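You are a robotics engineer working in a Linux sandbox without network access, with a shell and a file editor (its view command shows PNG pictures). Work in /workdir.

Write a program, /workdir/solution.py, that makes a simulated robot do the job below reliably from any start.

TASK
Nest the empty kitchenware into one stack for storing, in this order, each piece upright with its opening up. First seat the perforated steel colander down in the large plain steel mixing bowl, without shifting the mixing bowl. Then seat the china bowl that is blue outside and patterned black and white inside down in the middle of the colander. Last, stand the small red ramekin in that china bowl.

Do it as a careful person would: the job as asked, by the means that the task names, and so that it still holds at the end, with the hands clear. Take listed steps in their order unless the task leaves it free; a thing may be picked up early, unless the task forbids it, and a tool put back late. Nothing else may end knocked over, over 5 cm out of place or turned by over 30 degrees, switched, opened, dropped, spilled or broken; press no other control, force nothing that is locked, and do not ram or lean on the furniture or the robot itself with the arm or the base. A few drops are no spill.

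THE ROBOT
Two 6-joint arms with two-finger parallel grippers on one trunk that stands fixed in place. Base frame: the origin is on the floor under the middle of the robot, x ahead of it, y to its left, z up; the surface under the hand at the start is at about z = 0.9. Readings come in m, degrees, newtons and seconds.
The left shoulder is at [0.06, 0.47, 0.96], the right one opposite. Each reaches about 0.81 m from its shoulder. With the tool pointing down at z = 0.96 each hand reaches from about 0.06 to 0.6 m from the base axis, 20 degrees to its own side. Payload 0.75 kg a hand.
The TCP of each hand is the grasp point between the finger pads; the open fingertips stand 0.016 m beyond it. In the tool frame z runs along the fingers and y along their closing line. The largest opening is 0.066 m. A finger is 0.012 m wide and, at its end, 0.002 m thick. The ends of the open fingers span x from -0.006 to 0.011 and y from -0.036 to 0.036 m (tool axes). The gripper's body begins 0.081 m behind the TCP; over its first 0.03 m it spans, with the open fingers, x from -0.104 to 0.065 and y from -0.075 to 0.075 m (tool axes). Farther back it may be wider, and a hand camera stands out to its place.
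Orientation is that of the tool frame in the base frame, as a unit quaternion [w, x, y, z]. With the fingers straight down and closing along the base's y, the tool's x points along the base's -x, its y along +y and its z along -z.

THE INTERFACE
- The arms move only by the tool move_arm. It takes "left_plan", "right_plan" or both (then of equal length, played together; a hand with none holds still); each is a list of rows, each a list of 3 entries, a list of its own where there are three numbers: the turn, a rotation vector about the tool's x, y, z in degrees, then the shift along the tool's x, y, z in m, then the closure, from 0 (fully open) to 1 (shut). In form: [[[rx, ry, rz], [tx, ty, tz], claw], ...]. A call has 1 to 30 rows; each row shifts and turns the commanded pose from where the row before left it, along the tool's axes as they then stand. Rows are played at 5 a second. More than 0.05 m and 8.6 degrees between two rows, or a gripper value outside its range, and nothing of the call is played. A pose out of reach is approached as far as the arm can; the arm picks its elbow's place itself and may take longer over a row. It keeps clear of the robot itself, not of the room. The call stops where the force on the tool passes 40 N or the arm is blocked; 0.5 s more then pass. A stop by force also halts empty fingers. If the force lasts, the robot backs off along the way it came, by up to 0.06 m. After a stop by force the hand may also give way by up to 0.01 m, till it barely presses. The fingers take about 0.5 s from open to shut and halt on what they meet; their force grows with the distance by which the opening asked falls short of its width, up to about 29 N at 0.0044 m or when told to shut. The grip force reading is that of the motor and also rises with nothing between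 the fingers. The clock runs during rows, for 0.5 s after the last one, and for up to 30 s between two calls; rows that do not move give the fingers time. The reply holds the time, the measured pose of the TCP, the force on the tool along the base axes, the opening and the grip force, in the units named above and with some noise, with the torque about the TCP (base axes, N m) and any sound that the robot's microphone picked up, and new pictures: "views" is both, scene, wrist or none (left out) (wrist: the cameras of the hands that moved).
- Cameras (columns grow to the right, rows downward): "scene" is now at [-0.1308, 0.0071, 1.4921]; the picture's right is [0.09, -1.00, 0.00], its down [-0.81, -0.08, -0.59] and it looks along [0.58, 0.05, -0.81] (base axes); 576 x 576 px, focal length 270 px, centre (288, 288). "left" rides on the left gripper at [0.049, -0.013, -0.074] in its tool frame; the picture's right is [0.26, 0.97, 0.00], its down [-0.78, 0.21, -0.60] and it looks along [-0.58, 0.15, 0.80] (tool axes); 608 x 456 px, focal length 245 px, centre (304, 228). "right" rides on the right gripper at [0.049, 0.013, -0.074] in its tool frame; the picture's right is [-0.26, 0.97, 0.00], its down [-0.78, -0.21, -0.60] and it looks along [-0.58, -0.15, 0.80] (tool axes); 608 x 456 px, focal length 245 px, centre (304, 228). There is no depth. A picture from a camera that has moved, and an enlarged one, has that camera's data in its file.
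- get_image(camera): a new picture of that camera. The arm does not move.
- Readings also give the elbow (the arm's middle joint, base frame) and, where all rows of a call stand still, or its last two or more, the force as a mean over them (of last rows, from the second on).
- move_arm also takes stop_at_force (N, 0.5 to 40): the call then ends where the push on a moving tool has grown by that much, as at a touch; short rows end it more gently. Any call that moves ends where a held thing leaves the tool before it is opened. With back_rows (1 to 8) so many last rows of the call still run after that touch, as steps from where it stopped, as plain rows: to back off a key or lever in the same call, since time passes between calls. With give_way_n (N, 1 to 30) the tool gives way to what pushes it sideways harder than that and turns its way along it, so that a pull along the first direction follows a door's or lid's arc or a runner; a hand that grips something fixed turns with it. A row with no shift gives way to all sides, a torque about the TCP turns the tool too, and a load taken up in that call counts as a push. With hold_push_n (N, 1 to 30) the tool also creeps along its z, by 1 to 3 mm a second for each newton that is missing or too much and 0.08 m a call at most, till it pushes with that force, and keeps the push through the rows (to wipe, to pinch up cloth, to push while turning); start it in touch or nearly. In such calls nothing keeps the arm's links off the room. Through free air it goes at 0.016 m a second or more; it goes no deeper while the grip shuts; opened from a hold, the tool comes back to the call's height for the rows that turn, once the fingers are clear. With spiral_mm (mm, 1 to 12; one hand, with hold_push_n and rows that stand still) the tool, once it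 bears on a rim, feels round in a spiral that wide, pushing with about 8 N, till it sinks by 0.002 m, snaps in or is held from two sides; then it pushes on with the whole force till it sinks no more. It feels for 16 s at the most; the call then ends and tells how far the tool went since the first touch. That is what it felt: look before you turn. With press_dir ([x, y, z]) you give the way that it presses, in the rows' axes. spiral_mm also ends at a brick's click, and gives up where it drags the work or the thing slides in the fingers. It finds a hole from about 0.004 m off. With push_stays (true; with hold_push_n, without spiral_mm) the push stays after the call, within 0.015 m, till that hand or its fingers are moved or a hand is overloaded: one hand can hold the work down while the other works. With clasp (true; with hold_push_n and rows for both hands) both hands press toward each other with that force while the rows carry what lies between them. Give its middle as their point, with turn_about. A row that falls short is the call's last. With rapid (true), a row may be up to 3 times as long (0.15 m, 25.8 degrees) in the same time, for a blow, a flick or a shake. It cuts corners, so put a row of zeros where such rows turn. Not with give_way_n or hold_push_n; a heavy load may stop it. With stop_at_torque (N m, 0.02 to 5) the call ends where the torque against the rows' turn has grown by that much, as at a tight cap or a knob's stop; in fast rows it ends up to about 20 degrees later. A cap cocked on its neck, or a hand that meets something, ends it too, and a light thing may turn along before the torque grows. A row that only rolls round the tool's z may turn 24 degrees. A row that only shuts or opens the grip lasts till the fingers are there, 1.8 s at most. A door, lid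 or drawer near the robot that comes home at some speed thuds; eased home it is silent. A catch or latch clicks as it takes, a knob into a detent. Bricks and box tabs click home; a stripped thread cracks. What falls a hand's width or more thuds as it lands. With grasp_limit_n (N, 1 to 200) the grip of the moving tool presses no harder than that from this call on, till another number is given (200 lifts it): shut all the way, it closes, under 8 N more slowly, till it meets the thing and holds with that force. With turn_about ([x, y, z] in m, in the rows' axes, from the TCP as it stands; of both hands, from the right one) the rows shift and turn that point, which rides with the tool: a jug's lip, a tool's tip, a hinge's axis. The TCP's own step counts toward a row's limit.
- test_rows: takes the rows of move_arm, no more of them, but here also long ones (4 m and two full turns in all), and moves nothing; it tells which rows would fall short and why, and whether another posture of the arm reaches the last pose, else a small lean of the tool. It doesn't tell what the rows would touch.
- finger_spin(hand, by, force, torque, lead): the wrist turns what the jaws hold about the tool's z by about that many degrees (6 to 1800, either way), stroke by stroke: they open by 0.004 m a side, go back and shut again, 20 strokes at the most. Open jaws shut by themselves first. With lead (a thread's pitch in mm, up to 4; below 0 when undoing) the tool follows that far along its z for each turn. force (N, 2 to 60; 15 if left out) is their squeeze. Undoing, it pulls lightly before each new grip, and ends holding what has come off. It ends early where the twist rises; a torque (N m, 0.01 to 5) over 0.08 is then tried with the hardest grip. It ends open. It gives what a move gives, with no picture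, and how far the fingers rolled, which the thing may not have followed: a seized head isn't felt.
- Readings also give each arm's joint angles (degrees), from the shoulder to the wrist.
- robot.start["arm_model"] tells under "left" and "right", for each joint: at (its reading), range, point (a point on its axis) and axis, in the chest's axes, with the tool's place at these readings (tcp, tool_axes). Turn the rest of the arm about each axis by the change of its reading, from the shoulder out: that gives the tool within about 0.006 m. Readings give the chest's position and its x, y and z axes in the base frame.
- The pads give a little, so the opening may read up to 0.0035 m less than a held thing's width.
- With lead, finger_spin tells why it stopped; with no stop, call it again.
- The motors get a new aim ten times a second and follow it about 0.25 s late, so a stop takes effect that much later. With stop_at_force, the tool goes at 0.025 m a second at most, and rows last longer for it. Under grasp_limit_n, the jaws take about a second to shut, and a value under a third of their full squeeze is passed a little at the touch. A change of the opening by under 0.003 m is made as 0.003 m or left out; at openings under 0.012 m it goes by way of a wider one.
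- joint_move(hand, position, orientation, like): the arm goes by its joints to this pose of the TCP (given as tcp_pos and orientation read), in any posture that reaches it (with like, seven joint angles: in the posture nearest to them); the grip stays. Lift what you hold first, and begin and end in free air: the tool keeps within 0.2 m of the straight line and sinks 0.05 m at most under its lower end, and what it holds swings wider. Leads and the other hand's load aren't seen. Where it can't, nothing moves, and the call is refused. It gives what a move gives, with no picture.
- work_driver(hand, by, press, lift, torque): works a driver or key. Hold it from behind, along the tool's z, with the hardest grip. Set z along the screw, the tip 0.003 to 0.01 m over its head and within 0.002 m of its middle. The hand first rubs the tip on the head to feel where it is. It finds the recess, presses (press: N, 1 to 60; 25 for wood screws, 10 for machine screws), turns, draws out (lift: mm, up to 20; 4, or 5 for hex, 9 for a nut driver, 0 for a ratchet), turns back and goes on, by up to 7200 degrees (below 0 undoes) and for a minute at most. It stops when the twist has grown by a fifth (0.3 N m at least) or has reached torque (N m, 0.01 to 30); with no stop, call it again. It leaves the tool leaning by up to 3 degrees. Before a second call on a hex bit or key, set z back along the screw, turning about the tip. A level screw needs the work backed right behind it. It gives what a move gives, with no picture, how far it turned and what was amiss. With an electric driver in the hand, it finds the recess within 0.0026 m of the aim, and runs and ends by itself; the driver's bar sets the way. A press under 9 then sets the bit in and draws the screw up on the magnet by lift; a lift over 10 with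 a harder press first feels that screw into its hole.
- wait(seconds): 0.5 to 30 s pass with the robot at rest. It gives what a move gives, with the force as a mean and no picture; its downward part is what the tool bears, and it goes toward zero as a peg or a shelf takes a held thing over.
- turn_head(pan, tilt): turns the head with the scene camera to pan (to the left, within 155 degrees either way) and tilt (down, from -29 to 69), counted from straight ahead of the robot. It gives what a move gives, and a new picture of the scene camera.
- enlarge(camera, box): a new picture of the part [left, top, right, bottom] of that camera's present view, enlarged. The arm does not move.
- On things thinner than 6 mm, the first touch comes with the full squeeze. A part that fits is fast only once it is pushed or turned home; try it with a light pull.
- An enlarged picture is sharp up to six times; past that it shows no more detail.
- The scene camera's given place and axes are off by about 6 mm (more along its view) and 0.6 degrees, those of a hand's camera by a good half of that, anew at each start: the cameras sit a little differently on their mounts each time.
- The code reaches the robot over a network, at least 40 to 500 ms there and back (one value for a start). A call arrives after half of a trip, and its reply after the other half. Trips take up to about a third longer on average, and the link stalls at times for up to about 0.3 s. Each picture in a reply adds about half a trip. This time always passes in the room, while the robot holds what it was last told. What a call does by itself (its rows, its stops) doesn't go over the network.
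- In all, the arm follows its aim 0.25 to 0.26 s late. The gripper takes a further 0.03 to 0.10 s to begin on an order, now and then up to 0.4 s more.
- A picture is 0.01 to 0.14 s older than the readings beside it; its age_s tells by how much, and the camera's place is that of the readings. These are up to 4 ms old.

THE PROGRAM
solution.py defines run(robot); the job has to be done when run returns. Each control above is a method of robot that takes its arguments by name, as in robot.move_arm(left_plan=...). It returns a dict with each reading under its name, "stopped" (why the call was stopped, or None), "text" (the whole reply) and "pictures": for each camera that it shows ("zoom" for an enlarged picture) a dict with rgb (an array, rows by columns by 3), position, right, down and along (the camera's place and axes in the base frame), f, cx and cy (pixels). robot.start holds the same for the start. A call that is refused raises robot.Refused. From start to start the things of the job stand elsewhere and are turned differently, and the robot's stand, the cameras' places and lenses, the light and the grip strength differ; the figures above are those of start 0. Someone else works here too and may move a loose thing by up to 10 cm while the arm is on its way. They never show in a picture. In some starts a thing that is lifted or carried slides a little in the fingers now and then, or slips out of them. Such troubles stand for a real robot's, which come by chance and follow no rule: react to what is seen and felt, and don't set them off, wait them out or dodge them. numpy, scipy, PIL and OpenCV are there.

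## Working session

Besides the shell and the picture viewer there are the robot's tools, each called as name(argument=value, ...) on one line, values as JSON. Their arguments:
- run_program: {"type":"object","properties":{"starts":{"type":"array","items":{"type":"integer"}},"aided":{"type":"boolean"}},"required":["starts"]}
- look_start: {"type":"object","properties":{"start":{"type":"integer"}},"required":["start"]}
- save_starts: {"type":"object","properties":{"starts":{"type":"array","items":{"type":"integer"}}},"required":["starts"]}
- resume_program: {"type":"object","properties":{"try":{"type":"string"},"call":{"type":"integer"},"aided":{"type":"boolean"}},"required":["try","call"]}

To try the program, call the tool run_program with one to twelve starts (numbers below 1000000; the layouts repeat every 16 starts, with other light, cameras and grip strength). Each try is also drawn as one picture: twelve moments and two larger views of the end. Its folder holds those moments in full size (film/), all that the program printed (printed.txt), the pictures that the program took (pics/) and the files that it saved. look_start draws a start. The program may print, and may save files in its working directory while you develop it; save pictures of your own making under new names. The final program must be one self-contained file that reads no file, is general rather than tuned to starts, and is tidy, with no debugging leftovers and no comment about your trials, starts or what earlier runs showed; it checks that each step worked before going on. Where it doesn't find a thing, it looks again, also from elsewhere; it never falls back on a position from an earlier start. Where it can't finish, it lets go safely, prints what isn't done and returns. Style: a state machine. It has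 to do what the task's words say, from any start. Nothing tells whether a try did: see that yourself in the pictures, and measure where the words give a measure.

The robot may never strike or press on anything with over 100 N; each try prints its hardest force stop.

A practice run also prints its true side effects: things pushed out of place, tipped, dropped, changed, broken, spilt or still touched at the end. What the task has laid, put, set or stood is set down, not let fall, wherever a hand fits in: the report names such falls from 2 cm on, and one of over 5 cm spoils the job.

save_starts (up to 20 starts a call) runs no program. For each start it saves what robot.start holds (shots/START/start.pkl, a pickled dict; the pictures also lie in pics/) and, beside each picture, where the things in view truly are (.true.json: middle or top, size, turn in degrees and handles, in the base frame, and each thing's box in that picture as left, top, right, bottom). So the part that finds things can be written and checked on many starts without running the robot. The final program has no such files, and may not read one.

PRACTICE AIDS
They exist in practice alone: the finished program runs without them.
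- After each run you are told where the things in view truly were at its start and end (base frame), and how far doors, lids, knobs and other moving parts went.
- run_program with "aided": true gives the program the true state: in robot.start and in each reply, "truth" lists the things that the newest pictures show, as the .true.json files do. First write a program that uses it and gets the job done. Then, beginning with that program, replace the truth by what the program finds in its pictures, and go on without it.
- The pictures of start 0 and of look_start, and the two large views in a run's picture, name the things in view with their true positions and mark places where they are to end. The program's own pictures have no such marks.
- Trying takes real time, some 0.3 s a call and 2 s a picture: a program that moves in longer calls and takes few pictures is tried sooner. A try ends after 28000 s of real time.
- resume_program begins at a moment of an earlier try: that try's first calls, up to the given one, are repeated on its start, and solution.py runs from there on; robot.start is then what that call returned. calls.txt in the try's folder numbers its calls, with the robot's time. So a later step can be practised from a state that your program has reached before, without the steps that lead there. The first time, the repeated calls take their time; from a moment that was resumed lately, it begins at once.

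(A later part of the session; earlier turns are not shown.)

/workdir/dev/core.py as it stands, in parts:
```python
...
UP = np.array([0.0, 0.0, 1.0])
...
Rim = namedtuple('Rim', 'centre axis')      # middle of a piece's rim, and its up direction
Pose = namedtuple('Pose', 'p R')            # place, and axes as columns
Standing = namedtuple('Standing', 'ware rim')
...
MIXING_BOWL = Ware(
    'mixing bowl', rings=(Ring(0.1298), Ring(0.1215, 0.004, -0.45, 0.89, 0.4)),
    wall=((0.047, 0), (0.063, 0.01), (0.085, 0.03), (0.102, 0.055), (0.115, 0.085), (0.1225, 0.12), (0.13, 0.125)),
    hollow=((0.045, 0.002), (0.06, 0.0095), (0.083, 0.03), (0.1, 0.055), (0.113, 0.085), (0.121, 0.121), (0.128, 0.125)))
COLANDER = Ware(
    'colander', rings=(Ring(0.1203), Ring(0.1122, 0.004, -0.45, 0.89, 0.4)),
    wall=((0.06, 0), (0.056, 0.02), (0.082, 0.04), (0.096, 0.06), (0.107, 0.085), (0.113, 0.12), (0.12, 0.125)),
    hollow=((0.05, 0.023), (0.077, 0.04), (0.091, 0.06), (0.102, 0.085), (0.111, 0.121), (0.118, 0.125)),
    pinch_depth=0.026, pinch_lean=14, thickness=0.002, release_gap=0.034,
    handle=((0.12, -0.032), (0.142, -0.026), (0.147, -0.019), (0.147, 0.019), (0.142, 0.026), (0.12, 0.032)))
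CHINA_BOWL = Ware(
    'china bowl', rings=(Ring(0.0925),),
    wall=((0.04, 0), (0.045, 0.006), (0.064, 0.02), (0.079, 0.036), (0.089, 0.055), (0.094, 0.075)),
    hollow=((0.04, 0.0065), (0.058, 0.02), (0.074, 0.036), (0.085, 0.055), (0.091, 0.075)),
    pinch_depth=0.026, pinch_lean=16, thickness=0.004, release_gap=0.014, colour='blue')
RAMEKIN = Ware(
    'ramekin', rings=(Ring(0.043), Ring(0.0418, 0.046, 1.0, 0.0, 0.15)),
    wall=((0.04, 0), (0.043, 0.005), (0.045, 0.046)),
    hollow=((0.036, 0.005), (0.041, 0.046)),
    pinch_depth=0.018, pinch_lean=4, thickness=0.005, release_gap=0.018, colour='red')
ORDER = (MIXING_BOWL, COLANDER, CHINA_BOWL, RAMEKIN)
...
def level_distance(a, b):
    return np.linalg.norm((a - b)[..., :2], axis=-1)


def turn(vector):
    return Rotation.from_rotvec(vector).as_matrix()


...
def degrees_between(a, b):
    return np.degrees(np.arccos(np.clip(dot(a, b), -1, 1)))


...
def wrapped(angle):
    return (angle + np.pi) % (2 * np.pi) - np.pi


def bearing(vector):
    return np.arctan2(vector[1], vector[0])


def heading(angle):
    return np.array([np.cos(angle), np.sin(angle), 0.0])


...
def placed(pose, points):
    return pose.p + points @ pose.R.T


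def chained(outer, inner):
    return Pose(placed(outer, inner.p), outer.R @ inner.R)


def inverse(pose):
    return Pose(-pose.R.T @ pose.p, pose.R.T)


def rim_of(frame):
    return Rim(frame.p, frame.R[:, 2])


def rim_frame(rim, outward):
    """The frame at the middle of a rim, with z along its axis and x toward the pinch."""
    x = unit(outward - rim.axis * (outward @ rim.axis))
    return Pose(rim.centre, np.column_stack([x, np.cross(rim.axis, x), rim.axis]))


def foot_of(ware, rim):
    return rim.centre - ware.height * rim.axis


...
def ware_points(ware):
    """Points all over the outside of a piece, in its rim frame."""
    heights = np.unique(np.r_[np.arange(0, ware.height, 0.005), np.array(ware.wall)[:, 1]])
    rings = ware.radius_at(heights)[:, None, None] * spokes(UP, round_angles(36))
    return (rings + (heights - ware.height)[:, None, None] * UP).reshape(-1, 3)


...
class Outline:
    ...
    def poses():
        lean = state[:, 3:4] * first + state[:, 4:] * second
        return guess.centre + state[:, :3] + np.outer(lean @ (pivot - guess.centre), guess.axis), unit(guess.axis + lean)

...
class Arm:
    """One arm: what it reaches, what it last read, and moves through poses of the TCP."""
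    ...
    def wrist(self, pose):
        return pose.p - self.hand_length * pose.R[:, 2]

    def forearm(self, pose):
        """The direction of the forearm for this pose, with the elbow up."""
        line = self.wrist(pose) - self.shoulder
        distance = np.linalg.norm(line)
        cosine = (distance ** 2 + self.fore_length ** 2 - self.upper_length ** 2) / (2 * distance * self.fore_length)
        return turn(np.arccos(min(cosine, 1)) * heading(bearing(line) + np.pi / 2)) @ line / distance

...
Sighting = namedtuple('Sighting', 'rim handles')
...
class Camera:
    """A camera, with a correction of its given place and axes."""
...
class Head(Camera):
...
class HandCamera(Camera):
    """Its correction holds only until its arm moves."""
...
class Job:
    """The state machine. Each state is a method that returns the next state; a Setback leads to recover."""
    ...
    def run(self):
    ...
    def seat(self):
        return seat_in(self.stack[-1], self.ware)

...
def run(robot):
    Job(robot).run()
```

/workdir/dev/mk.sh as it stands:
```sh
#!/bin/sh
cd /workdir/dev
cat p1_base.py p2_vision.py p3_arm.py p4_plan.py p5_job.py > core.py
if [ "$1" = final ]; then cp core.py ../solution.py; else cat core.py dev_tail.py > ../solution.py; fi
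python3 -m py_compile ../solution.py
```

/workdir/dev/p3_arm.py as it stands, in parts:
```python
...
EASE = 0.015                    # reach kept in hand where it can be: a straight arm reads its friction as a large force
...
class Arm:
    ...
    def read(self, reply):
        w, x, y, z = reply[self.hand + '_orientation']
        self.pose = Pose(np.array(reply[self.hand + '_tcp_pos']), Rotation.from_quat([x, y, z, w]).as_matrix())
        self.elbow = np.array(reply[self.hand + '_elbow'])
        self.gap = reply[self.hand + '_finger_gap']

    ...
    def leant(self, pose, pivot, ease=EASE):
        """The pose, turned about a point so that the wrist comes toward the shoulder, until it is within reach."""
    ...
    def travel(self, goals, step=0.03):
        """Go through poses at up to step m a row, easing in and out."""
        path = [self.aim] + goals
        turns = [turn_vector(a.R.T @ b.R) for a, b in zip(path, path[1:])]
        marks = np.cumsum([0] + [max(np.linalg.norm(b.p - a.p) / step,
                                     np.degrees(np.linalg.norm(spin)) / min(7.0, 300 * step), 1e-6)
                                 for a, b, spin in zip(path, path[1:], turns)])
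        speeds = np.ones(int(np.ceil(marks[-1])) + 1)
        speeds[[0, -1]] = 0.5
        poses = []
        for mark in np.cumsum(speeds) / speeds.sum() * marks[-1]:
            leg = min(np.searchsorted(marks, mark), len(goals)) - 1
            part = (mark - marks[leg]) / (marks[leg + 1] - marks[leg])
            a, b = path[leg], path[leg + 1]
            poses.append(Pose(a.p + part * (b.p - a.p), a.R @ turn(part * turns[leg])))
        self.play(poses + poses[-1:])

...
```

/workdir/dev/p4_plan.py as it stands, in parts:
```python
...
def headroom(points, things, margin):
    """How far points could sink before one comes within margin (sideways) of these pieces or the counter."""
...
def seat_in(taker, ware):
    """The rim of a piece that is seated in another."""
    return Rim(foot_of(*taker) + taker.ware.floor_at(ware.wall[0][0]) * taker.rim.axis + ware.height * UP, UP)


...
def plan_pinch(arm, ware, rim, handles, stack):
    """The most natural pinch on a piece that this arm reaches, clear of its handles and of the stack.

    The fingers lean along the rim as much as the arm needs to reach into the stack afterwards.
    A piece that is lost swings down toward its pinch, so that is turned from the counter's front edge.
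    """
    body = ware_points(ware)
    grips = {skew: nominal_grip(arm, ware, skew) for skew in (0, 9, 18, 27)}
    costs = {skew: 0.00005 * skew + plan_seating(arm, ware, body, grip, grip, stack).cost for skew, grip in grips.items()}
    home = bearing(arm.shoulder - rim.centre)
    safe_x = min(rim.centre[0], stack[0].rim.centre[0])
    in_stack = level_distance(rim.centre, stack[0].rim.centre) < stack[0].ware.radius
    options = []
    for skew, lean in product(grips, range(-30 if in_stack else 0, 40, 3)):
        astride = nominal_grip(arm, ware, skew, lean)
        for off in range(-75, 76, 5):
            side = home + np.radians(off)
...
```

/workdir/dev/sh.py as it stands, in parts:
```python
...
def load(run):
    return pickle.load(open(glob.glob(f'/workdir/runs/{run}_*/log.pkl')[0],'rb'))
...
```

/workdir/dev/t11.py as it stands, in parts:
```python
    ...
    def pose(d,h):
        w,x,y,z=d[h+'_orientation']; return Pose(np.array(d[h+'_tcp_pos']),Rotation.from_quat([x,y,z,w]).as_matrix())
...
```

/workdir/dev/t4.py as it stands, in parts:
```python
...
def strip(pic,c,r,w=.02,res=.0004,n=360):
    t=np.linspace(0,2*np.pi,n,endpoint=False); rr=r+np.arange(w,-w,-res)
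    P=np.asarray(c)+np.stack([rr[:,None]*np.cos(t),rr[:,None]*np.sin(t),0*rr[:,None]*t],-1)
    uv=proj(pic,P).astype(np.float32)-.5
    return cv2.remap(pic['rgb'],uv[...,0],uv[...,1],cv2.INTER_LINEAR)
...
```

```bash
cd /workdir/dev && sed -i 's/0.00005 \* skew/0.00012 * skew/' p4_plan.py && ./mk.sh && cat > kin.py <<'E'
"""kin.py N [seed]: ideal-robot runs of the whole job, checking joint limits on every row"""
from tools import *
import types, io, contextlib, core
from core import *
from multiprocessing import Pool
W={'colander':COLANDER,'steel mixing bowl':MIXING_BOWL,'serving bowl':CHINA_BOWL,'ramekin':RAMEKIN}
class Dummy:
    def __getattr__(s,k): return lambda *a,**k: s
class Fake:
    class Refused(Exception): pass
    def __init__(s,start,rims,yaw):
        s.start=start; s.A={h:Arm(s,h) for h in('left','right')}; s.P={h:s.A[h].pose for h in s.A}; s.gap={h:.066 for h in s.A}
        s.F={w:rim_frame(r,heading(yaw)) for w,r in rims.items()}; s.held=None; s.worst=dict(bend=0,roll=0,str=-1,j2=[0,0],j4=0); s.notes=[]; s.last={h:0 for h in s.A}
    def move_arm(s,**kw):
        (k,rows),=kw.items(); h=k[:-5]; a=s.A[h]; text=''
        for r,t,c in rows:
            assert np.linalg.norm(r)<=8.6 and np.linalg.norm(t)<=.05,(r,t)
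        for r,t,c in rows:
            p=chained(s.P[h],Pose(np.array(t),turn(np.radians(r))))
            f=a.forearm(p); bend=degrees_between(f,p.R[:,2]); hg=np.cross(f,p.R[:,2])@p.R; roll=np.degrees(np.arctan2(hg[0],hg[1]))
            st=np.linalg.norm(a.wrist(p)-a.shoulder)-a.upper_length-a.fore_length
            w=s.worst; w['bend']=max(w['bend'],bend); w['roll']=max(w['roll'],abs(roll)); w['str']=max(w['str'],st)
            if bend>126 or abs(roll)>175 or st>-.005:
                text='out of reach'; s.notes.append(f'{s.job.ware.name[:3]} {s.state} bend {bend:.0f} roll {roll:.0f} str {st*1000:.0f}'); break
            s.P[h]=p
            if c==1 and not s.held:
                ware=s.job.ware; s.held=(ware,h,inverse(s.job.pinch.grip))
            if c<1 and s.held and s.held[1]==h:
                ware=s.held[0]; s.held=None; f=s.F[ware]; foot=foot_of(ware,rim_of(f)); seat=s.job.seat
                rim=seat if level_distance(foot,seat.centre)<.05 else Rim(np.r_[foot[:2],.9+ware.height],UP)
                s.notes.append(f'{ware.name[:3]} {h[0]} drop {(f.p-ware.height/2*f.R[:,2]-rim.centre+ware.height/2*UP)[2]*1000:.0f}'); s.F[ware]=rim_frame(rim,f.R[:,0])
            s.gap[h]=.005 if c==1 else (1-c)*.066
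            if s.held and s.held[1]==h: s.F[s.held[0]]=chained(p,s.held[2])
        p=s.P[h]; x,y,z,w=Rotation.from_matrix(p.R).as_quat()
        return {'stopped':None,'text':text,h+'_orientation':[w,x,y,z],h+'_tcp_pos':p.p,h+'_elbow':a.wrist(p)-a.fore_length*a.forearm(p),h+'_finger_gap':s.gap[h]}
def layout(i):
    s=pickle.load(open(f'/workdir/shots/{i}/start.pkl','rb'))
    T={W[t['name']]:t for t in json.load(open(f'/workdir/shots/{i}/pics/000_scene.true.json'))['things'] if t['name'] in W}
    return s,{w:Rim(np.array(T[w]['centre'])+[0,0,w.height/2],UP) for w in ORDER},np.radians(T[COLANDER]['yaw'])
def play(rob,prepare=None):
    core.fit_rim=lambda views,ware,*a,**k: rim_of(rob.F[ware])
    yaw=lambda: bearing(rob.F[COLANDER].R[:,0])
    Job.find=lambda s,ware,z,known=(): Sighting(rim_of(rob.F[ware]),yaw() if ware.handle else None)
    core.steel_sighting=lambda v,w,rim: Sighting(rim,yaw())
    Camera.zoom=HandCamera.look=Head.face=Camera.align=lambda *a: Dummy(); Camera.levelled=lambda s,rim,z: rim
    job=rob.job=Job(rob); out=io.StringIO()
    for n in 'locate sight_stack approach close_in lift carry lower release recover next_piece'.split():
        def wrap(g,n):
            def w(): rob.state=n; return g()
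            return w
        setattr(job,n,wrap(getattr(job,n),n))
    rob.state='survey'
    if prepare: prepare(job)
    with contextlib.redirect_stdout(out): job.run()
    return out.getvalue().strip().split('\n')
def one(k):
    s,rims,yaw=layout(k%16); rng=np.random.default_rng(k); moved=''
    if k>=16:
        for _ in range(99):
            w=ORDER[rng.integers(1,4)]; c=rims[w].centre+rng.uniform(.05,.1 if k<400 else .22)*heading(rng.uniform(0,7))
            if c[0]>.25 and all(level_distance(c,rims[o].centre)>o.radius+w.radius+.015 for o in ORDER if o is not w): break
        rims[w]=Rim(c,UP); moved=f'{w.name[:3]}@{c[0]:.2f},{c[1]:.2f}'
        if k>=400 and w is COLANDER: yaw=rng.uniform(0,7)
    rob=Fake(s,rims,yaw); out=play(rob)
    w=rob.worst; bad=len(out)>1 or any('drop' in n and int(n.split()[-1])>19 for n in rob.notes)
    return bad,f"{k}({k%16}) {moved} bend {w['bend']:.0f} roll {w['roll']:.0f} str {w['str']*1000:.0f} | {'; '.join(list(dict.fromkeys(rob.notes))[:6])} | {list(dict.fromkeys(out))[:3] if len(out)>1 else ''}"
if __name__=='__main__':
    R=Pool(4).map(one,range(int(sys.argv[1]),int(sys.argv[2])),1)
    for bad,l in R:
        if bad or len(R)<=16: print(l[:260])
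    print(sum(b for b,l in R),'of',len(R))
E
export OMP_NUM_THREADS=1 OPENBLAS_NUM_THREADS=1; time python3 kin.py 0 16
```

```text
0(0)  bend 115 roll 108 str -17 | col l drop 15; chi r drop 11; ram r drop 3 | 
1(1)  bend 119 roll 90 str -18 | col l drop 12; chi r drop 9; ram r drop 2 | 
2(2)  bend 117 roll 120 str -17 | col l drop 12; chi r drop 14; ram r drop 13 | 
3(3)  bend 119 roll 90 str -16 | col l drop 13; chi r drop 9; ram r drop 2 | 
4(4)  bend 114 roll 130 str -19 | col l drop 15; chi r drop 11; ram r drop 3 | 
5(5)  bend 111 roll 90 str -19 | col l drop 12; chi r drop 9; ram r drop 2 | 
6(6)  bend 119 roll 110 str -15 | col l drop 13; chi r drop 9; ram r drop 2 | 
7(7)  bend 120 roll 118 str -16 | col l drop 13; chi r drop 9; ram r drop 2 | 
8(8)  bend 123 roll 90 str -20 | col l drop 12; chi r drop 9; ram r drop 5 | 
9(9)  bend 111 roll 90 str -19 | col l drop 12; chi r drop 9; ram r drop 2 | 
10(10)  bend 120 roll 90 str -17 | col l drop 12; chi r drop 9; ram r drop 2 | 
11(11)  bend 122 roll 90 str -19 | col l drop 12; chi r drop 9; ram r drop 2 | 
12(12)  bend 123 roll 122 str -19 | col l drop 12; chi r drop 11; ram r drop 2 | 
13(13)  bend 111 roll 90 str -19 | col l drop 12; chi r drop 9; ram r drop 2 | 
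14(14)  bend 115 roll 131 str -17 | col l drop 12; chi r drop 12; ram r drop 5 | 
15(15)  bend 121 roll 90 str -20 | col l drop 12; chi r drop 9; ram r drop 5 | 
0 of 16
real	0m49.299s
user	1m37.531s
sys	0m0.152s
```

```bash
cd /workdir/dev && export OMP_NUM_THREADS=1 OPENBLAS_NUM_THREADS=1; nproc; time python3 kin.py 16 160
```

```text
1
66(2) ram@0.78,-0.13 bend 117 roll 120 str -18 | col l drop 12; chi r drop 14 | ['ramekin: no hand reaches it', 'Not done: nesting the ramekin.']
1 of 144
real	7m10.355s
user	14m13.258s
sys	0m0.234s
```

```bash
cd /workdir/dev && python3 - <<'E'
def sub(fn,a,b,c=1):
    s=open(fn).read(); assert s.count(a)>=1,(fn,a); assert c!=1 or s.count(a)==1,(fn,a,s.count(a)); open(fn,'w').write(s.replace(a,b))
f='p3_arm.py'
sub(f,'''            poses.append(Pose(a.p + part * (b.p - a.p), a.R @ turn(part * turns[leg])))
''','''            pose = Pose(a.p + part * (b.p - a.p), a.R @ turn(part * turns[leg]))
            poses.append(self.leant(pose, pose.p, -EASE / 2))
''')
sub(f,"min(7.0, 300 * step)","min(6.5, 300 * step)")
sub(f,'''        """Go through poses at up to step m a row, easing in and out."""''','''        """Go through poses at up to step m a row, easing in and out, and keeping within reach on the way."""''')
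E
./mk.sh; cat > t25.py <<'E'
from kin import *
import time
def crooked(a):
    i,th,off,side=a
    s,rims,yaw=layout(i); mb=Standing(MIXING_BOWL,rims[MIXING_BOWL]); co=Standing(COLANDER,seat_in(mb,COLANDER)); stack=[mb,co]
    side=np.radians(side); ax=turn(side*UP)@turn([0,-np.radians(th),0])
    fr=Pose(np.r_[mb.rim.centre[:2],1.1]+off*heading(side)+CHINA_BOWL.height/2*ax[:,2],ax)
    fr=Pose(fr.p-headroom(placed(fr,ware_points(CHINA_BOWL)),stack,0)*UP,ax); rim=rim_of(fr)
    rob=types.SimpleNamespace(start=s); out=''; t0=time.time()
    for h in('left','right'):
        arm=Arm(rob,h); p=plan_pinch(arm,CHINA_BOWL,rim,None,stack)
        if p: out+=f" {h[0]} d{np.degrees(wrapped(bearing(p.outward)-side)):.0f} lean {np.degrees(np.arcsin(-p.astride.R[0,2])):.0f} skew {np.degrees(np.arcsin(-p.grip.R[1,2])):.0f} gap {p.gap} cost {p.cost*1000:.0f}"
    return f'{a} {time.time()-t0:.0f}s {out}'
if __name__=='__main__':
    A=[(i,th,off,side) for i in (13,) for th,off in((11,.021),(15,.026),(19,.030),(25,.035)) for side in(-140,-90,180,40,120)]
    print('\n'.join(Pool(2).map(crooked,A,1)))
E
export OMP_NUM_THREADS=1 OPENBLAS_NUM_THREADS=1; time python3 t25.py
```

```text
(13, 11, 0.021, -140) 3s 
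(13, 11, 0.021, -90) 3s 
(13, 11, 0.021, 180) 3s 
(13, 11, 0.021, 40) 3s 
(13, 11, 0.021, 120) 3s 
(13, 15, 0.026, -140) 3s 
(13, 15, 0.026, -90) 3s 
(13, 15, 0.026, 180) 3s 
(13, 15, 0.026, 40) 3s 
(13, 15, 0.026, 120) 3s 
(13, 19, 0.03, -140) 3s 
(13, 19, 0.03, -90) 3s  l d-175 lean -14 skew -0 gap 0.018 cost 64
(13, 19, 0.03, 180) 3s 
(13, 19, 0.03, 40) 3s  r d-136 lean -14 skew -0 gap 0.018 cost 61
(13, 19, 0.03, 120) 3s 
(13, 25, 0.035, -140) 3s 
(13, 25, 0.035, -90) 3s 
(13, 25, 0.035, 180) 2s  l d-6 lean 1 skew -27 gap 0.046 cost 42 r d1 lean 4 skew 27 gap 0.046 cost 41
(13, 25, 0.035, 40) 3s 
(13, 25, 0.035, 120) 3s 
real	0m29.907s
user	0m58.458s
sys	0m0.106s
```

run_program(starts=[17,22,29,2,39,46,62,72], aided=true)

```text
start 17: the program ran to its end; ended at 186 s after 139 calls; force stops 0; side effects: none; picture: runs/011_start17/film.png
truly, at the start (base frame, m): colander middle [0.41, 0.23, 0.962], turned -90.0 degrees; steel mixing bowl middle [0.33, -0.093, 0.962], turned -89.0 degrees; serving bowl middle [0.335, -0.44, 0.937], turned 129.0 degrees; ramekin middle [0.558, -0.306, 0.923], turned -91.0 degrees; hot plate knob middle [0.57, 0.437, 0.942], turned to -90.0 degrees (shut -90.0, open 90.0); tea towel middle [0.365, 0.761, 0.903], its own corners [[0.265, 0.634, 0.901], [0.271, 0.634, 0.903], [0.27, 0.642, 0.904], [0.267, 0.645, 0.907]], 26% lying open; left table drawer middle [0.449, 0.54, 0.765], slid to 0.0 (shut 0.0, open 0.34); saucepan middle [0.664, 0.548, 1.032], turned 142.0 degrees
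truly, at the end (base frame, m): colander middle [0.331, -0.096, 0.974], turned -90.0 degrees; steel mixing bowl middle [0.331, -0.096, 0.962], turned -88.0 degrees; serving bowl middle [0.334, -0.095, 0.971], turned 112.0 degrees; ramekin middle [0.334, -0.095, 0.963], turned -34.0 degrees; pork rind middle [0.555, -0.525, 0.946], turned -73.0 degrees; pork rind middle [0.581, -0.526, 0.957], turned -104.0 degrees; hot plate knob middle [0.57, 0.437, 0.942], turned to -90.0 degrees (shut -90.0, open 90.0); pork rind middle [0.581, -0.535, 0.939], turned -68.0 degrees; pork rind middle [0.586, -0.48, 0.934], turned -150.0 degrees; pork rind middle [0.604, -0.492, 0.945], turned -147.0 degrees; pork rind middle [0.608, -0.467, 0.948], turned -142.0 degrees; pork rind middle [0.587, -0.567, 0.931], turned -36.0 degrees; pork rind middle [0.6, -0.579, 0.95], turned -49.0 degrees; pork rind middle [0.604, -0.515, 0.933], turned -166.0 degrees; pork rind middle [0.621, -0.543, 0.958], turned 22.0 degrees; pork rind middle [0.613, -0.558, 0.941], turned -25.0 degrees
truly, parts that move: hot plate knob turns from -90 (shut) to 90 (open) degrees: -90 at the start, -90 to -90 on the way, -90 at the end; left table drawer slides from 0 (shut) to 340 (open) mm: 0 at the start, 0 to 0 on the way, 0 at the end; blender speed dial turns from -60 (shut) to 60 (open) degrees: -60 at the start, -60 to -60 on the way, -60 at the end; blender pulse button slides from 0 (shut) to 3 (open) mm: -0 at the start, -0 to -0 on the way, -0 at the end; middle table drawer slides from 0 (shut) to 340 (open) mm: 0 at the start, 0 to 0 on the way, 0 at the end; right table drawer slides from 0 (shut) to 340 (open) mm: 0 at the start, 0 to 0 on the way, 0 at the end
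china bowl: it is not in the fingers
All pieces are nested.

start 22: the program ran to its end; ended at 270 s after 140 calls; force stops 0; side effects: none; picture: runs/011_start22/film.png
truly, at the start (base frame, m): colander middle [0.41, 0.18, 0.962], turned -90.0 degrees; steel mixing bowl middle [0.4, -0.1, 0.962], turned -90.0 degrees; serving bowl middle [0.368, -0.43, 0.937], turned 78.0 degrees; ramekin middle [0.668, -0.308, 0.923], turned -177.0 degrees; hot plate knob middle [0.57, 0.387, 0.942], turned to -90.0 degrees (shut -90.0, open 90.0); tea towel middle [0.365, 0.711, 0.903], its own corners [[0.265, 0.584, 0.901], [0.271, 0.584, 0.903], [0.27, 0.592, 0.904], [0.267, 0.595, 0.907]], 26% lying open; left table drawer middle [0.449, 0.49, 0.765], slid to 0.0 (shut 0.0, open 0.34); saucepan middle [0.664, 0.498, 1.032], turned 142.0 degrees
truly, at the end (base frame, m): colander middle [0.402, -0.103, 0.974], turned -74.0 degrees; steel mixing bowl middle [0.402, -0.103, 0.962], turned -89.0 degrees; serving bowl middle [0.404, -0.098, 0.971], turned 44.0 degrees; ramekin middle [0.404, -0.098, 0.962], turned -127.0 degrees; tea towel middle [0.365, 0.711, 0.903], its own corners [[0.265, 0.584, 0.901], [0.271, 0.584, 0.903], [0.27, 0.592, 0.904], [0.267, 0.595, 0.907]], 26% lying open; hot plate knob middle [0.57, 0.387, 0.942], turned to -90.0 degrees (shut -90.0, open 90.0); pork rind middle [0.581, -0.576, 0.957], turned -104.0 degrees; pork rind middle [0.608, -0.517, 0.948], turned -142.0 degrees; pork rind middle [0.604, -0.542, 0.945], turned -147.0 degrees; pork rind middle [0.604, -0.565, 0.933], turned -166.0 degrees; pork rind middle [0.621, -0.593, 0.958], turned 22.0 degrees; pork rind middle [0.6, -0.629, 0.95], turned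 -49.0 degrees; large glass bowl middle [0.615, -0.575, 0.938], turned -90.0 degrees; pork rind middle [0.619, -0.58, 0.941], turned 174.0 degrees; pork rind middle [0.638, -0.522, 0.939], turned 154.0 degrees; pork rind middle [0.638, -0.554, 0.944], turned 141.0 degrees
truly, parts that move: hot plate knob turns from -90 (shut) to 90 (open) degrees: -90 at the start, -90 to -90 on the way, -90 at the end; left table drawer slides from 0 (shut) to 340 (open) mm: 0 at the start, 0 to 0 on the way, 0 at the end; blender speed dial turns from -60 (shut) to 60 (open) degrees: -60 at the start, -60 to -60 on the way, -60 at the end; blender pulse button slides from 0 (shut) to 3 (open) mm: -0 at the start, -0 to -0 on the way, -0 at the end; middle table drawer slides from 0 (shut) to 340 (open) mm: 0 at the start, 0 to 0 on the way, 0 at the end; right table drawer slides from 0 (shut) to 340 (open) mm: 0 at the start, 0 to 0 on the way, 0 at the end
ramekin: a move ended early: stopped in row 6 (right hand): the held thing left the tool; the commanded pose is now the measured one
All pieces are nested.

start 29: the program ran to its end; ended at 189 s after 122 calls; force stops 0; side effects: none; picture: runs/011_start29/film.png
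truly, at the start (base frame, m): colander middle [0.41, 0.28, 0.962], turned -90.0 degrees; steel mixing bowl middle [0.4, 0.0, 0.962], turned -90.0 degrees; serving bowl middle [0.379, -0.328, 0.937], turned 103.0 degrees; ramekin middle [0.568, -0.256, 0.923], turned -26.0 degrees; pork rind middle [0.555, -0.475, 0.946], turned -72.0 degrees; pork rind middle [0.581, -0.476, 0.957], turned -104.0 degrees; hot plate knob middle [0.57, 0.487, 0.942], turned to -90.0 degrees (shut -90.0, open 90.0); pork rind middle [0.567, -0.46, 0.932], turned -95.0 degrees; pork rind middle [0.581, -0.485, 0.939], turned -68.0 degrees; pork rind middle [0.586, -0.43, 0.934], turned -150.0 degrees; pork rind middle [0.587, -0.517, 0.931], turned -36.0 degrees; pork rind middle [0.6, -0.529, 0.95], turned -49.0 degrees; pork rind middle [0.604, -0.441, 0.945], turned -147.0 degrees; pork rind middle [0.608, -0.417, 0.948], turned -142.0 degrees; pork rind middle [0.604, -0.464, 0.933], turned -166.0 degrees; pork rind middle [0.621, -0.493, 0.958], turned 22.0 degrees
truly, at the end (base frame, m): colander middle [0.401, 0.0, 0.974], turned -80.0 degrees; steel mixing bowl middle [0.4, 0.0, 0.962], turned -90.0 degrees; serving bowl middle [0.401, 0.004, 0.971], turned 56.0 degrees; ramekin middle [0.401, 0.003, 0.963], turned 15.0 degrees; pork rind middle [0.555, -0.475, 0.946], turned -72.0 degrees; pork rind middle [0.581, -0.476, 0.957], turned -104.0 degrees; hot plate knob middle [0.57, 0.487, 0.942], turned to -90.0 degrees (shut -90.0, open 90.0); pork rind middle [0.581, -0.485, 0.939], turned -68.0 degrees; pork rind middle [0.587, -0.517, 0.931], turned -36.0 degrees; pork rind middle [0.6, -0.529, 0.95], turned -49.0 degrees; pork rind middle [0.604, -0.441, 0.945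], turned -147.0 degrees; pork rind middle [0.604, -0.464, 0.933], turned -166.0 degrees; pork rind middle [0.621, -0.493, 0.958], turned 22.0 degrees; pork rind middle [0.614, -0.508, 0.941], turned -25.0 degrees; pork rind middle [0.619, -0.48, 0.941], turned 174.0 degrees; large glass bowl middle [0.615, -0.475, 0.938], turned -90.0 degrees
truly, parts that move: hot plate knob turns from -90 (shut) to 90 (open) degrees: -90 at the start, -90 to -90 on the way, -90 at the end; left table drawer slides from 0 (shut) to 340 (open) mm: 0 at the start, 0 to 0 on the way, 0 at the end; blender speed dial turns from -60 (shut) to 60 (open) degrees: -60 at the start, -60 to -60 on the way, -60 at the end; blender pulse button slides from 0 (shut) to 3 (open) mm: -0 at the start, -0 to -0 on the way, -0 at the end; middle table drawer slides from 0 (shut) to 340 (open) mm: 0 at the start, 0 to 0 on the way, 0 at the end; right table drawer slides from 0 (shut) to 340 (open) mm: 0 at the start, 0 to 0 on the way, 0 at the end
ramekin: it is not where it was
All pieces are nested.

start 2: the program ran to its end; ended at 177 s after 131 calls; force stops 0; side effects: none; picture: runs/011_start2/film.png
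truly, at the start (base frame, m): colander middle [0.46, 0.33, 0.962], turned -90.0 degrees; steel mixing bowl middle [0.45, 0.05, 0.962], turned -90.0 degrees; serving bowl middle [0.371, -0.272, 0.937], turned -124.0 degrees; ramekin middle [0.709, -0.175, 0.923], turned -62.0 degrees; pork rind middle [0.605, -0.425, 0.946], turned -72.0 degrees; pork rind middle [0.631, -0.426, 0.957], turned -104.0 degrees; hot plate knob middle [0.62, 0.537, 0.942], turned to -90.0 degrees (shut -90.0, open 90.0); pork rind middle [0.631, -0.435, 0.939], turned -68.0 degrees; pork rind middle [0.65, -0.479, 0.95], turned -49.0 degrees; pork rind middle [0.636, -0.38, 0.934], turned -150.0 degrees; pork rind middle [0.654, -0.391, 0.945], turned -147.0 degrees; pork rind middle [0.671, -0.443, 0.958], turned 22.0 degrees; pork rind middle [0.664, -0.458, 0.941], turned -25.0 degrees; pork rind middle [0.654, -0.414, 0.933], turned -166.0 degrees; pork rind middle [0.658, -0.367, 0.948], turned -142.0 degrees; pork rind middle [0.669, -0.43, 0.941], turned 174.0 degrees
truly, at the end (base frame, m): colander middle [0.45, 0.05, 0.974], turned -74.0 degrees; steel mixing bowl middle [0.45, 0.049, 0.962], turned -89.0 degrees; serving bowl middle [0.451, 0.05, 0.971], turned 156.0 degrees; ramekin middle [0.452, 0.05, 0.962], turned -19.0 degrees; pork rind middle [0.631, -0.426, 0.957], turned -104.0 degrees; hot plate knob middle [0.62, 0.537, 0.942], turned to -90.0 degrees (shut -90.0, open 90.0); pork rind middle [0.65, -0.479, 0.95], turned -49.0 degrees; pork rind middle [0.671, -0.443, 0.958], turned 22.0 degrees; pork rind middle [0.664, -0.458, 0.941], turned -25.0 degrees; large glass bowl middle [0.665, -0.425, 0.938], turned -90.0 degrees; pork rind middle [0.684,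 -0.478, 0.949], turned -23.0 degrees; pork rind middle [0.688, -0.404, 0.944], turned 141.0 degrees; right table drawer middle [0.499, -0.54, 0.765], slid to 0.0 (shut 0.0, open 0.34); pork rind middle [0.699, -0.448, 0.943], turned 63.0 degrees; pork rind middle [0.702, -0.398, 0.963], turned 115.0 degrees
truly, parts that move: hot plate knob turns from -90 (shut) to 90 (open) degrees: -90 at the start, -90 to -90 on the way, -90 at the end; left table drawer slides from 0 (shut) to 340 (open) mm: 0 at the start, 0 to 0 on the way, 0 at the end; blender speed dial turns from -60 (shut) to 60 (open) degrees: -60 at the start, -60 to -60 on the way, -60 at the end; blender pulse button slides from 0 (shut) to 3 (open) mm: -0 at the start, -0 to -0 on the way, -0 at the end; middle table drawer slides from 0 (shut) to 340 (open) mm: 0 at the start, 0 to 0 on the way, 0 at the end; right table drawer slides from 0 (shut) to 340 (open) mm: 0 at the start, 0 to 0 on the way, 0 at the end
ramekin: it is not where it was
All pieces are nested.

start 39: the program ran to its end; ended at 204 s after 128 calls; force stops 0; side effects: none; picture: runs/011_start39/film.png
truly, at the start (base frame, m): colander middle [0.46, 0.23, 0.962], turned -90.0 degrees; steel mixing bowl middle [0.398, -0.125, 0.962], turned -174.0 degrees; serving bowl middle [0.365, -0.418, 0.937], turned -7.0 degrees; ramekin middle [0.634, -0.264, 0.923], turned 123.0 degrees; hot plate knob middle [0.62, 0.437, 0.942], turned to -90.0 degrees (shut -90.0, open 90.0); tea towel middle [0.415, 0.761, 0.903], its own corners [[0.315, 0.634, 0.901], [0.321, 0.634, 0.903], [0.32, 0.642, 0.904], [0.317, 0.645, 0.907]], 26% lying open; left table drawer middle [0.499, 0.54, 0.765], slid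 to 0.0 (shut 0.0, open 0.34)
truly, at the end (base frame, m): colander middle [0.499, 0.142, 0.962], turned -89.0 degrees; steel mixing bowl middle [0.398, -0.125, 0.962], turned -174.0 degrees; serving bowl middle [0.365, -0.418, 0.937], turned -7.0 degrees; ramekin middle [0.634, -0.264, 0.923], turned 123.0 degrees; pork rind middle [0.605, -0.525, 0.946], turned -72.0 degrees; hot plate knob middle [0.62, 0.437, 0.942], turned to -90.0 degrees (shut -90.0, open 90.0); pork rind middle [0.631, -0.526, 0.957], turned -104.0 degrees; tea towel middle [0.415, 0.761, 0.903], its own corners [[0.315, 0.634, 0.901], [0.321, 0.634, 0.903], [0.32, 0.642, 0.904], [0.317, 0.645, 0.907]], 26% lying open; pork rind middle [0.631, -0.535, 0.939], turned -68.0 degrees; pork rind middle [0.654, -0.491, 0.945], turned -147.0 degrees; pork rind middle [0.658, -0.467, 0.948], turned -142.0 degrees; pork rind middle [0.637, -0.567, 0.931], turned -36.0 degrees; pork rind middle [0.65, -0.579, 0.95], turned -49.0 degrees; pork rind middle [0.654, -0.514, 0.933], turned -166.0 degrees; pork rind middle [0.671, -0.543, 0.958], turned 22.0 degrees; pork rind middle [0.664, -0.558, 0.941], turned -25.0 degrees
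truly, parts that move: hot plate knob turns from -90 (shut) to 90 (open) degrees: -90 at the start, -90 to -90 on the way, -90 at the end; left table drawer slides from 0 (shut) to 340 (open) mm: 0 at the start, 0 to 0 on the way, 0 at the end; blender speed dial turns from -60 (shut) to 60 (open) degrees: -60 at the start, -60 to -60 on the way, -60 at the end; blender pulse button slides from 0 (shut) to 3 (open) mm: -0 at the start, -0 to -0 on the way, -0 at the end; middle table drawer slides from 0 (shut) to 340 (open) mm: 0 at the start, 0 to 0 on the way, 0 at the end
colander: it is not in the fingers
colander: it is not where it was
colander: it is not where it was
colander: it is not where it was
colander: it is not where it was
colander: it is not where it was
colander: it is not where it was
colander: it is not where it was
Not done: nesting the colander, the china bowl, the ramekin.

start 46: the program ran to its end; ended at 203 s after 116 calls; force stops 0; side effects: none; picture: runs/011_start46/film.png
truly, at the start (base frame, m): colander middle [0.51, 0.28, 0.962], turned -90.0 degrees; steel mixing bowl middle [0.5, 0.0, 0.962], turned -90.0 degrees; serving bowl middle [0.444, -0.284, 0.937], turned 2.0 degrees; ramekin middle [0.647, -0.232, 0.923], turned -31.0 degrees; hot plate knob middle [0.67, 0.487, 0.942], turned to -90.0 degrees (shut -90.0, open 90.0); pork rind middle [0.681, -0.476, 0.957], turned -104.0 degrees; pork rind middle [0.681, -0.485, 0.939], turned -68.0 degrees
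truly, at the end (base frame, m): colander middle [0.502, -0.001, 0.974], turned -76.0 degrees; steel mixing bowl middle [0.502, -0.001, 0.962], turned -90.0 degrees; serving bowl middle [0.499, -0.005, 0.971], turned -50.0 degrees; ramekin middle [0.5, -0.004, 0.963], turned 9.0 degrees; hot plate knob middle [0.67, 0.487, 0.942], turned to -90.0 degrees (shut -90.0, open 90.0); pork rind middle [0.681, -0.476, 0.957], turned -104.0 degrees; pork rind middle [0.681, -0.485, 0.939], turned -68.0 degrees
truly, parts that move: hot plate knob turns from -90 (shut) to 90 (open) degrees: -90 at the start, -90 to -90 on the way, -90 at the end; left table drawer slides from 0 (shut) to 340 (open) mm: 0 at the start, 0 to 0 on the way, 0 at the end; blender speed dial turns from -60 (shut) to 60 (open) degrees: -60 at the start, -60 to -60 on the way, -60 at the end; middle table drawer slides from 0 (shut) to 340 (open) mm: 0 at the start, 0 to 0 on the way, 0 at the end; blender pulse button slides from 0 (shut) to 3 (open) mm: -0 at the start, -0 to -0 on the way, -0 at the end; right table drawer slides from 0 (shut) to 340 (open) mm: 0 at the start, 0 to 0 on the way, 0 at the end
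All pieces are nested.

start 62: the program ran to its end; ended at 164 s after 119 calls; force stops 0; side effects: none; picture: runs/011_start62/film.png
truly, at the start (base frame, m): colander middle [0.51, 0.28, 0.962], turned -90.0 degrees; steel mixing bowl middle [0.5, 0.0, 0.962], turned -90.0 degrees; serving bowl middle [0.444, -0.284, 0.937], turned 2.0 degrees; ramekin middle [0.647, -0.232, 0.923], turned -31.0 degrees; hot plate knob middle [0.67, 0.487, 0.942], turned to -90.0 degrees (shut -90.0, open 90.0); pork rind middle [0.681, -0.476, 0.957], turned -104.0 degrees; pork rind middle [0.681, -0.485, 0.939], turned -68.0 degrees
truly, at the end (base frame, m): colander middle [0.501, 0.0, 0.974], turned -86.0 degrees; steel mixing bowl middle [0.501, 0.0, 0.962], turned -89.0 degrees; serving bowl middle [0.497, 0.0, 0.971], turned -55.0 degrees; ramekin middle [0.496, 0.001, 0.963], turned 4.0 degrees; hot plate knob middle [0.67, 0.487, 0.942], turned to -90.0 degrees (shut -90.0, open 90.0); pork rind middle [0.681, -0.476, 0.957], turned -104.0 degrees; pork rind middle [0.681, -0.485, 0.939], turned -68.0 degrees
truly, parts that move: hot plate knob turns from -90 (shut) to 90 (open) degrees: -90 at the start, -90 to -90 on the way, -90 at the end; left table drawer slides from 0 (shut) to 340 (open) mm: 0 at the start, 0 to 0 on the way, 0 at the end; blender speed dial turns from -60 (shut) to 60 (open) degrees: -60 at the start, -60 to -60 on the way, -60 at the end; middle table drawer slides from 0 (shut) to 340 (open) mm: 0 at the start, 0 to 0 on the way, 0 at the end; blender pulse button slides from 0 (shut) to 3 (open) mm: -0 at the start, -0 to -0 on the way, -0 at the end; right table drawer slides from 0 (shut) to 340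 (open) mm: 0 at the start, 0 to 0 on the way, 0 at the end
All pieces are nested.

start 72: the program ran to its end; ended at 156 s after 110 calls; force stops 0; side effects: none; picture: runs/011_start72/film.png
truly, at the start (base frame, m): colander middle [0.41, 0.23, 0.962], turned -90.0 degrees; steel mixing bowl middle [0.4, -0.05, 0.962], turned -90.0 degrees; serving bowl middle [0.39, -0.369, 0.937], turned 27.0 degrees; ramekin middle [0.644, -0.27, 0.923], turned 148.0 degrees; hot plate knob middle [0.57, 0.437, 0.942], turned to -90.0 degrees (shut -90.0, open 90.0); tea towel middle [0.365, 0.761, 0.903], its own corners [[0.265, 0.634, 0.901], [0.271, 0.634, 0.903], [0.27, 0.642, 0.904], [0.267, 0.645, 0.907]], 26% lying open; left table drawer middle [0.449, 0.54, 0.765], slid to 0.0 (shut 0.0, open 0.34); saucepan middle [0.664, 0.548, 1.032], turned 142.0 degrees
truly, at the end (base frame, m): colander middle [0.401, -0.052, 0.974], turned -84.0 degrees; steel mixing bowl middle [0.401, -0.052, 0.962], turned -90.0 degrees; serving bowl middle [0.403, -0.051, 0.971], turned -38.0 degrees; ramekin middle [0.402, -0.052, 0.963], turned 172.0 degrees; pork rind middle [0.555, -0.525, 0.946], turned -73.0 degrees; pork rind middle [0.581, -0.526, 0.957], turned -104.0 degrees; hot plate knob middle [0.57, 0.437, 0.942], turned to -90.0 degrees (shut -90.0, open 90.0); pork rind middle [0.581, -0.535, 0.939], turned -68.0 degrees; pork rind middle [0.586, -0.48, 0.934], turned -150.0 degrees; pork rind middle [0.608, -0.467, 0.948], turned -142.0 degrees; pork rind middle [0.604, -0.492, 0.945], turned -147.0 degrees; pork rind middle [0.587, -0.567, 0.931], turned -36.0 degrees; pork rind middle [0.604, -0.515, 0.933], turned -166.0 degrees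; pork rind middle [0.6, -0.579, 0.95], turned -49.0 degrees; pork rind middle [0.621, -0.543, 0.958], turned 22.0 degrees; pork rind middle [0.619, -0.53, 0.941], turned 174.0 degrees
truly, parts that move: hot plate knob turns from -90 (shut) to 90 (open) degrees: -90 at the start, -90 to -90 on the way, -90 at the end; left table drawer slides from 0 (shut) to 340 (open) mm: 0 at the start, 0 to 0 on the way, 0 at the end; blender speed dial turns from -60 (shut) to 60 (open) degrees: -60 at the start, -60 to -60 on the way, -60 at the end; blender pulse button slides from 0 (shut) to 3 (open) mm: -0 at the start, -0 to -0 on the way, -0 at the end; middle table drawer slides from 0 (shut) to 340 (open) mm: 0 at the start, 0 to 0 on the way, 0 at the end; right table drawer slides from 0 (shut) to 340 (open) mm: 0 at the start, 0 to 0 on the way, 0 at the end
china bowl: a move ended early: stopped in row 7 (right hand): the held thing left the tool; the commanded pose is now the measured one
All pieces are nested.
```

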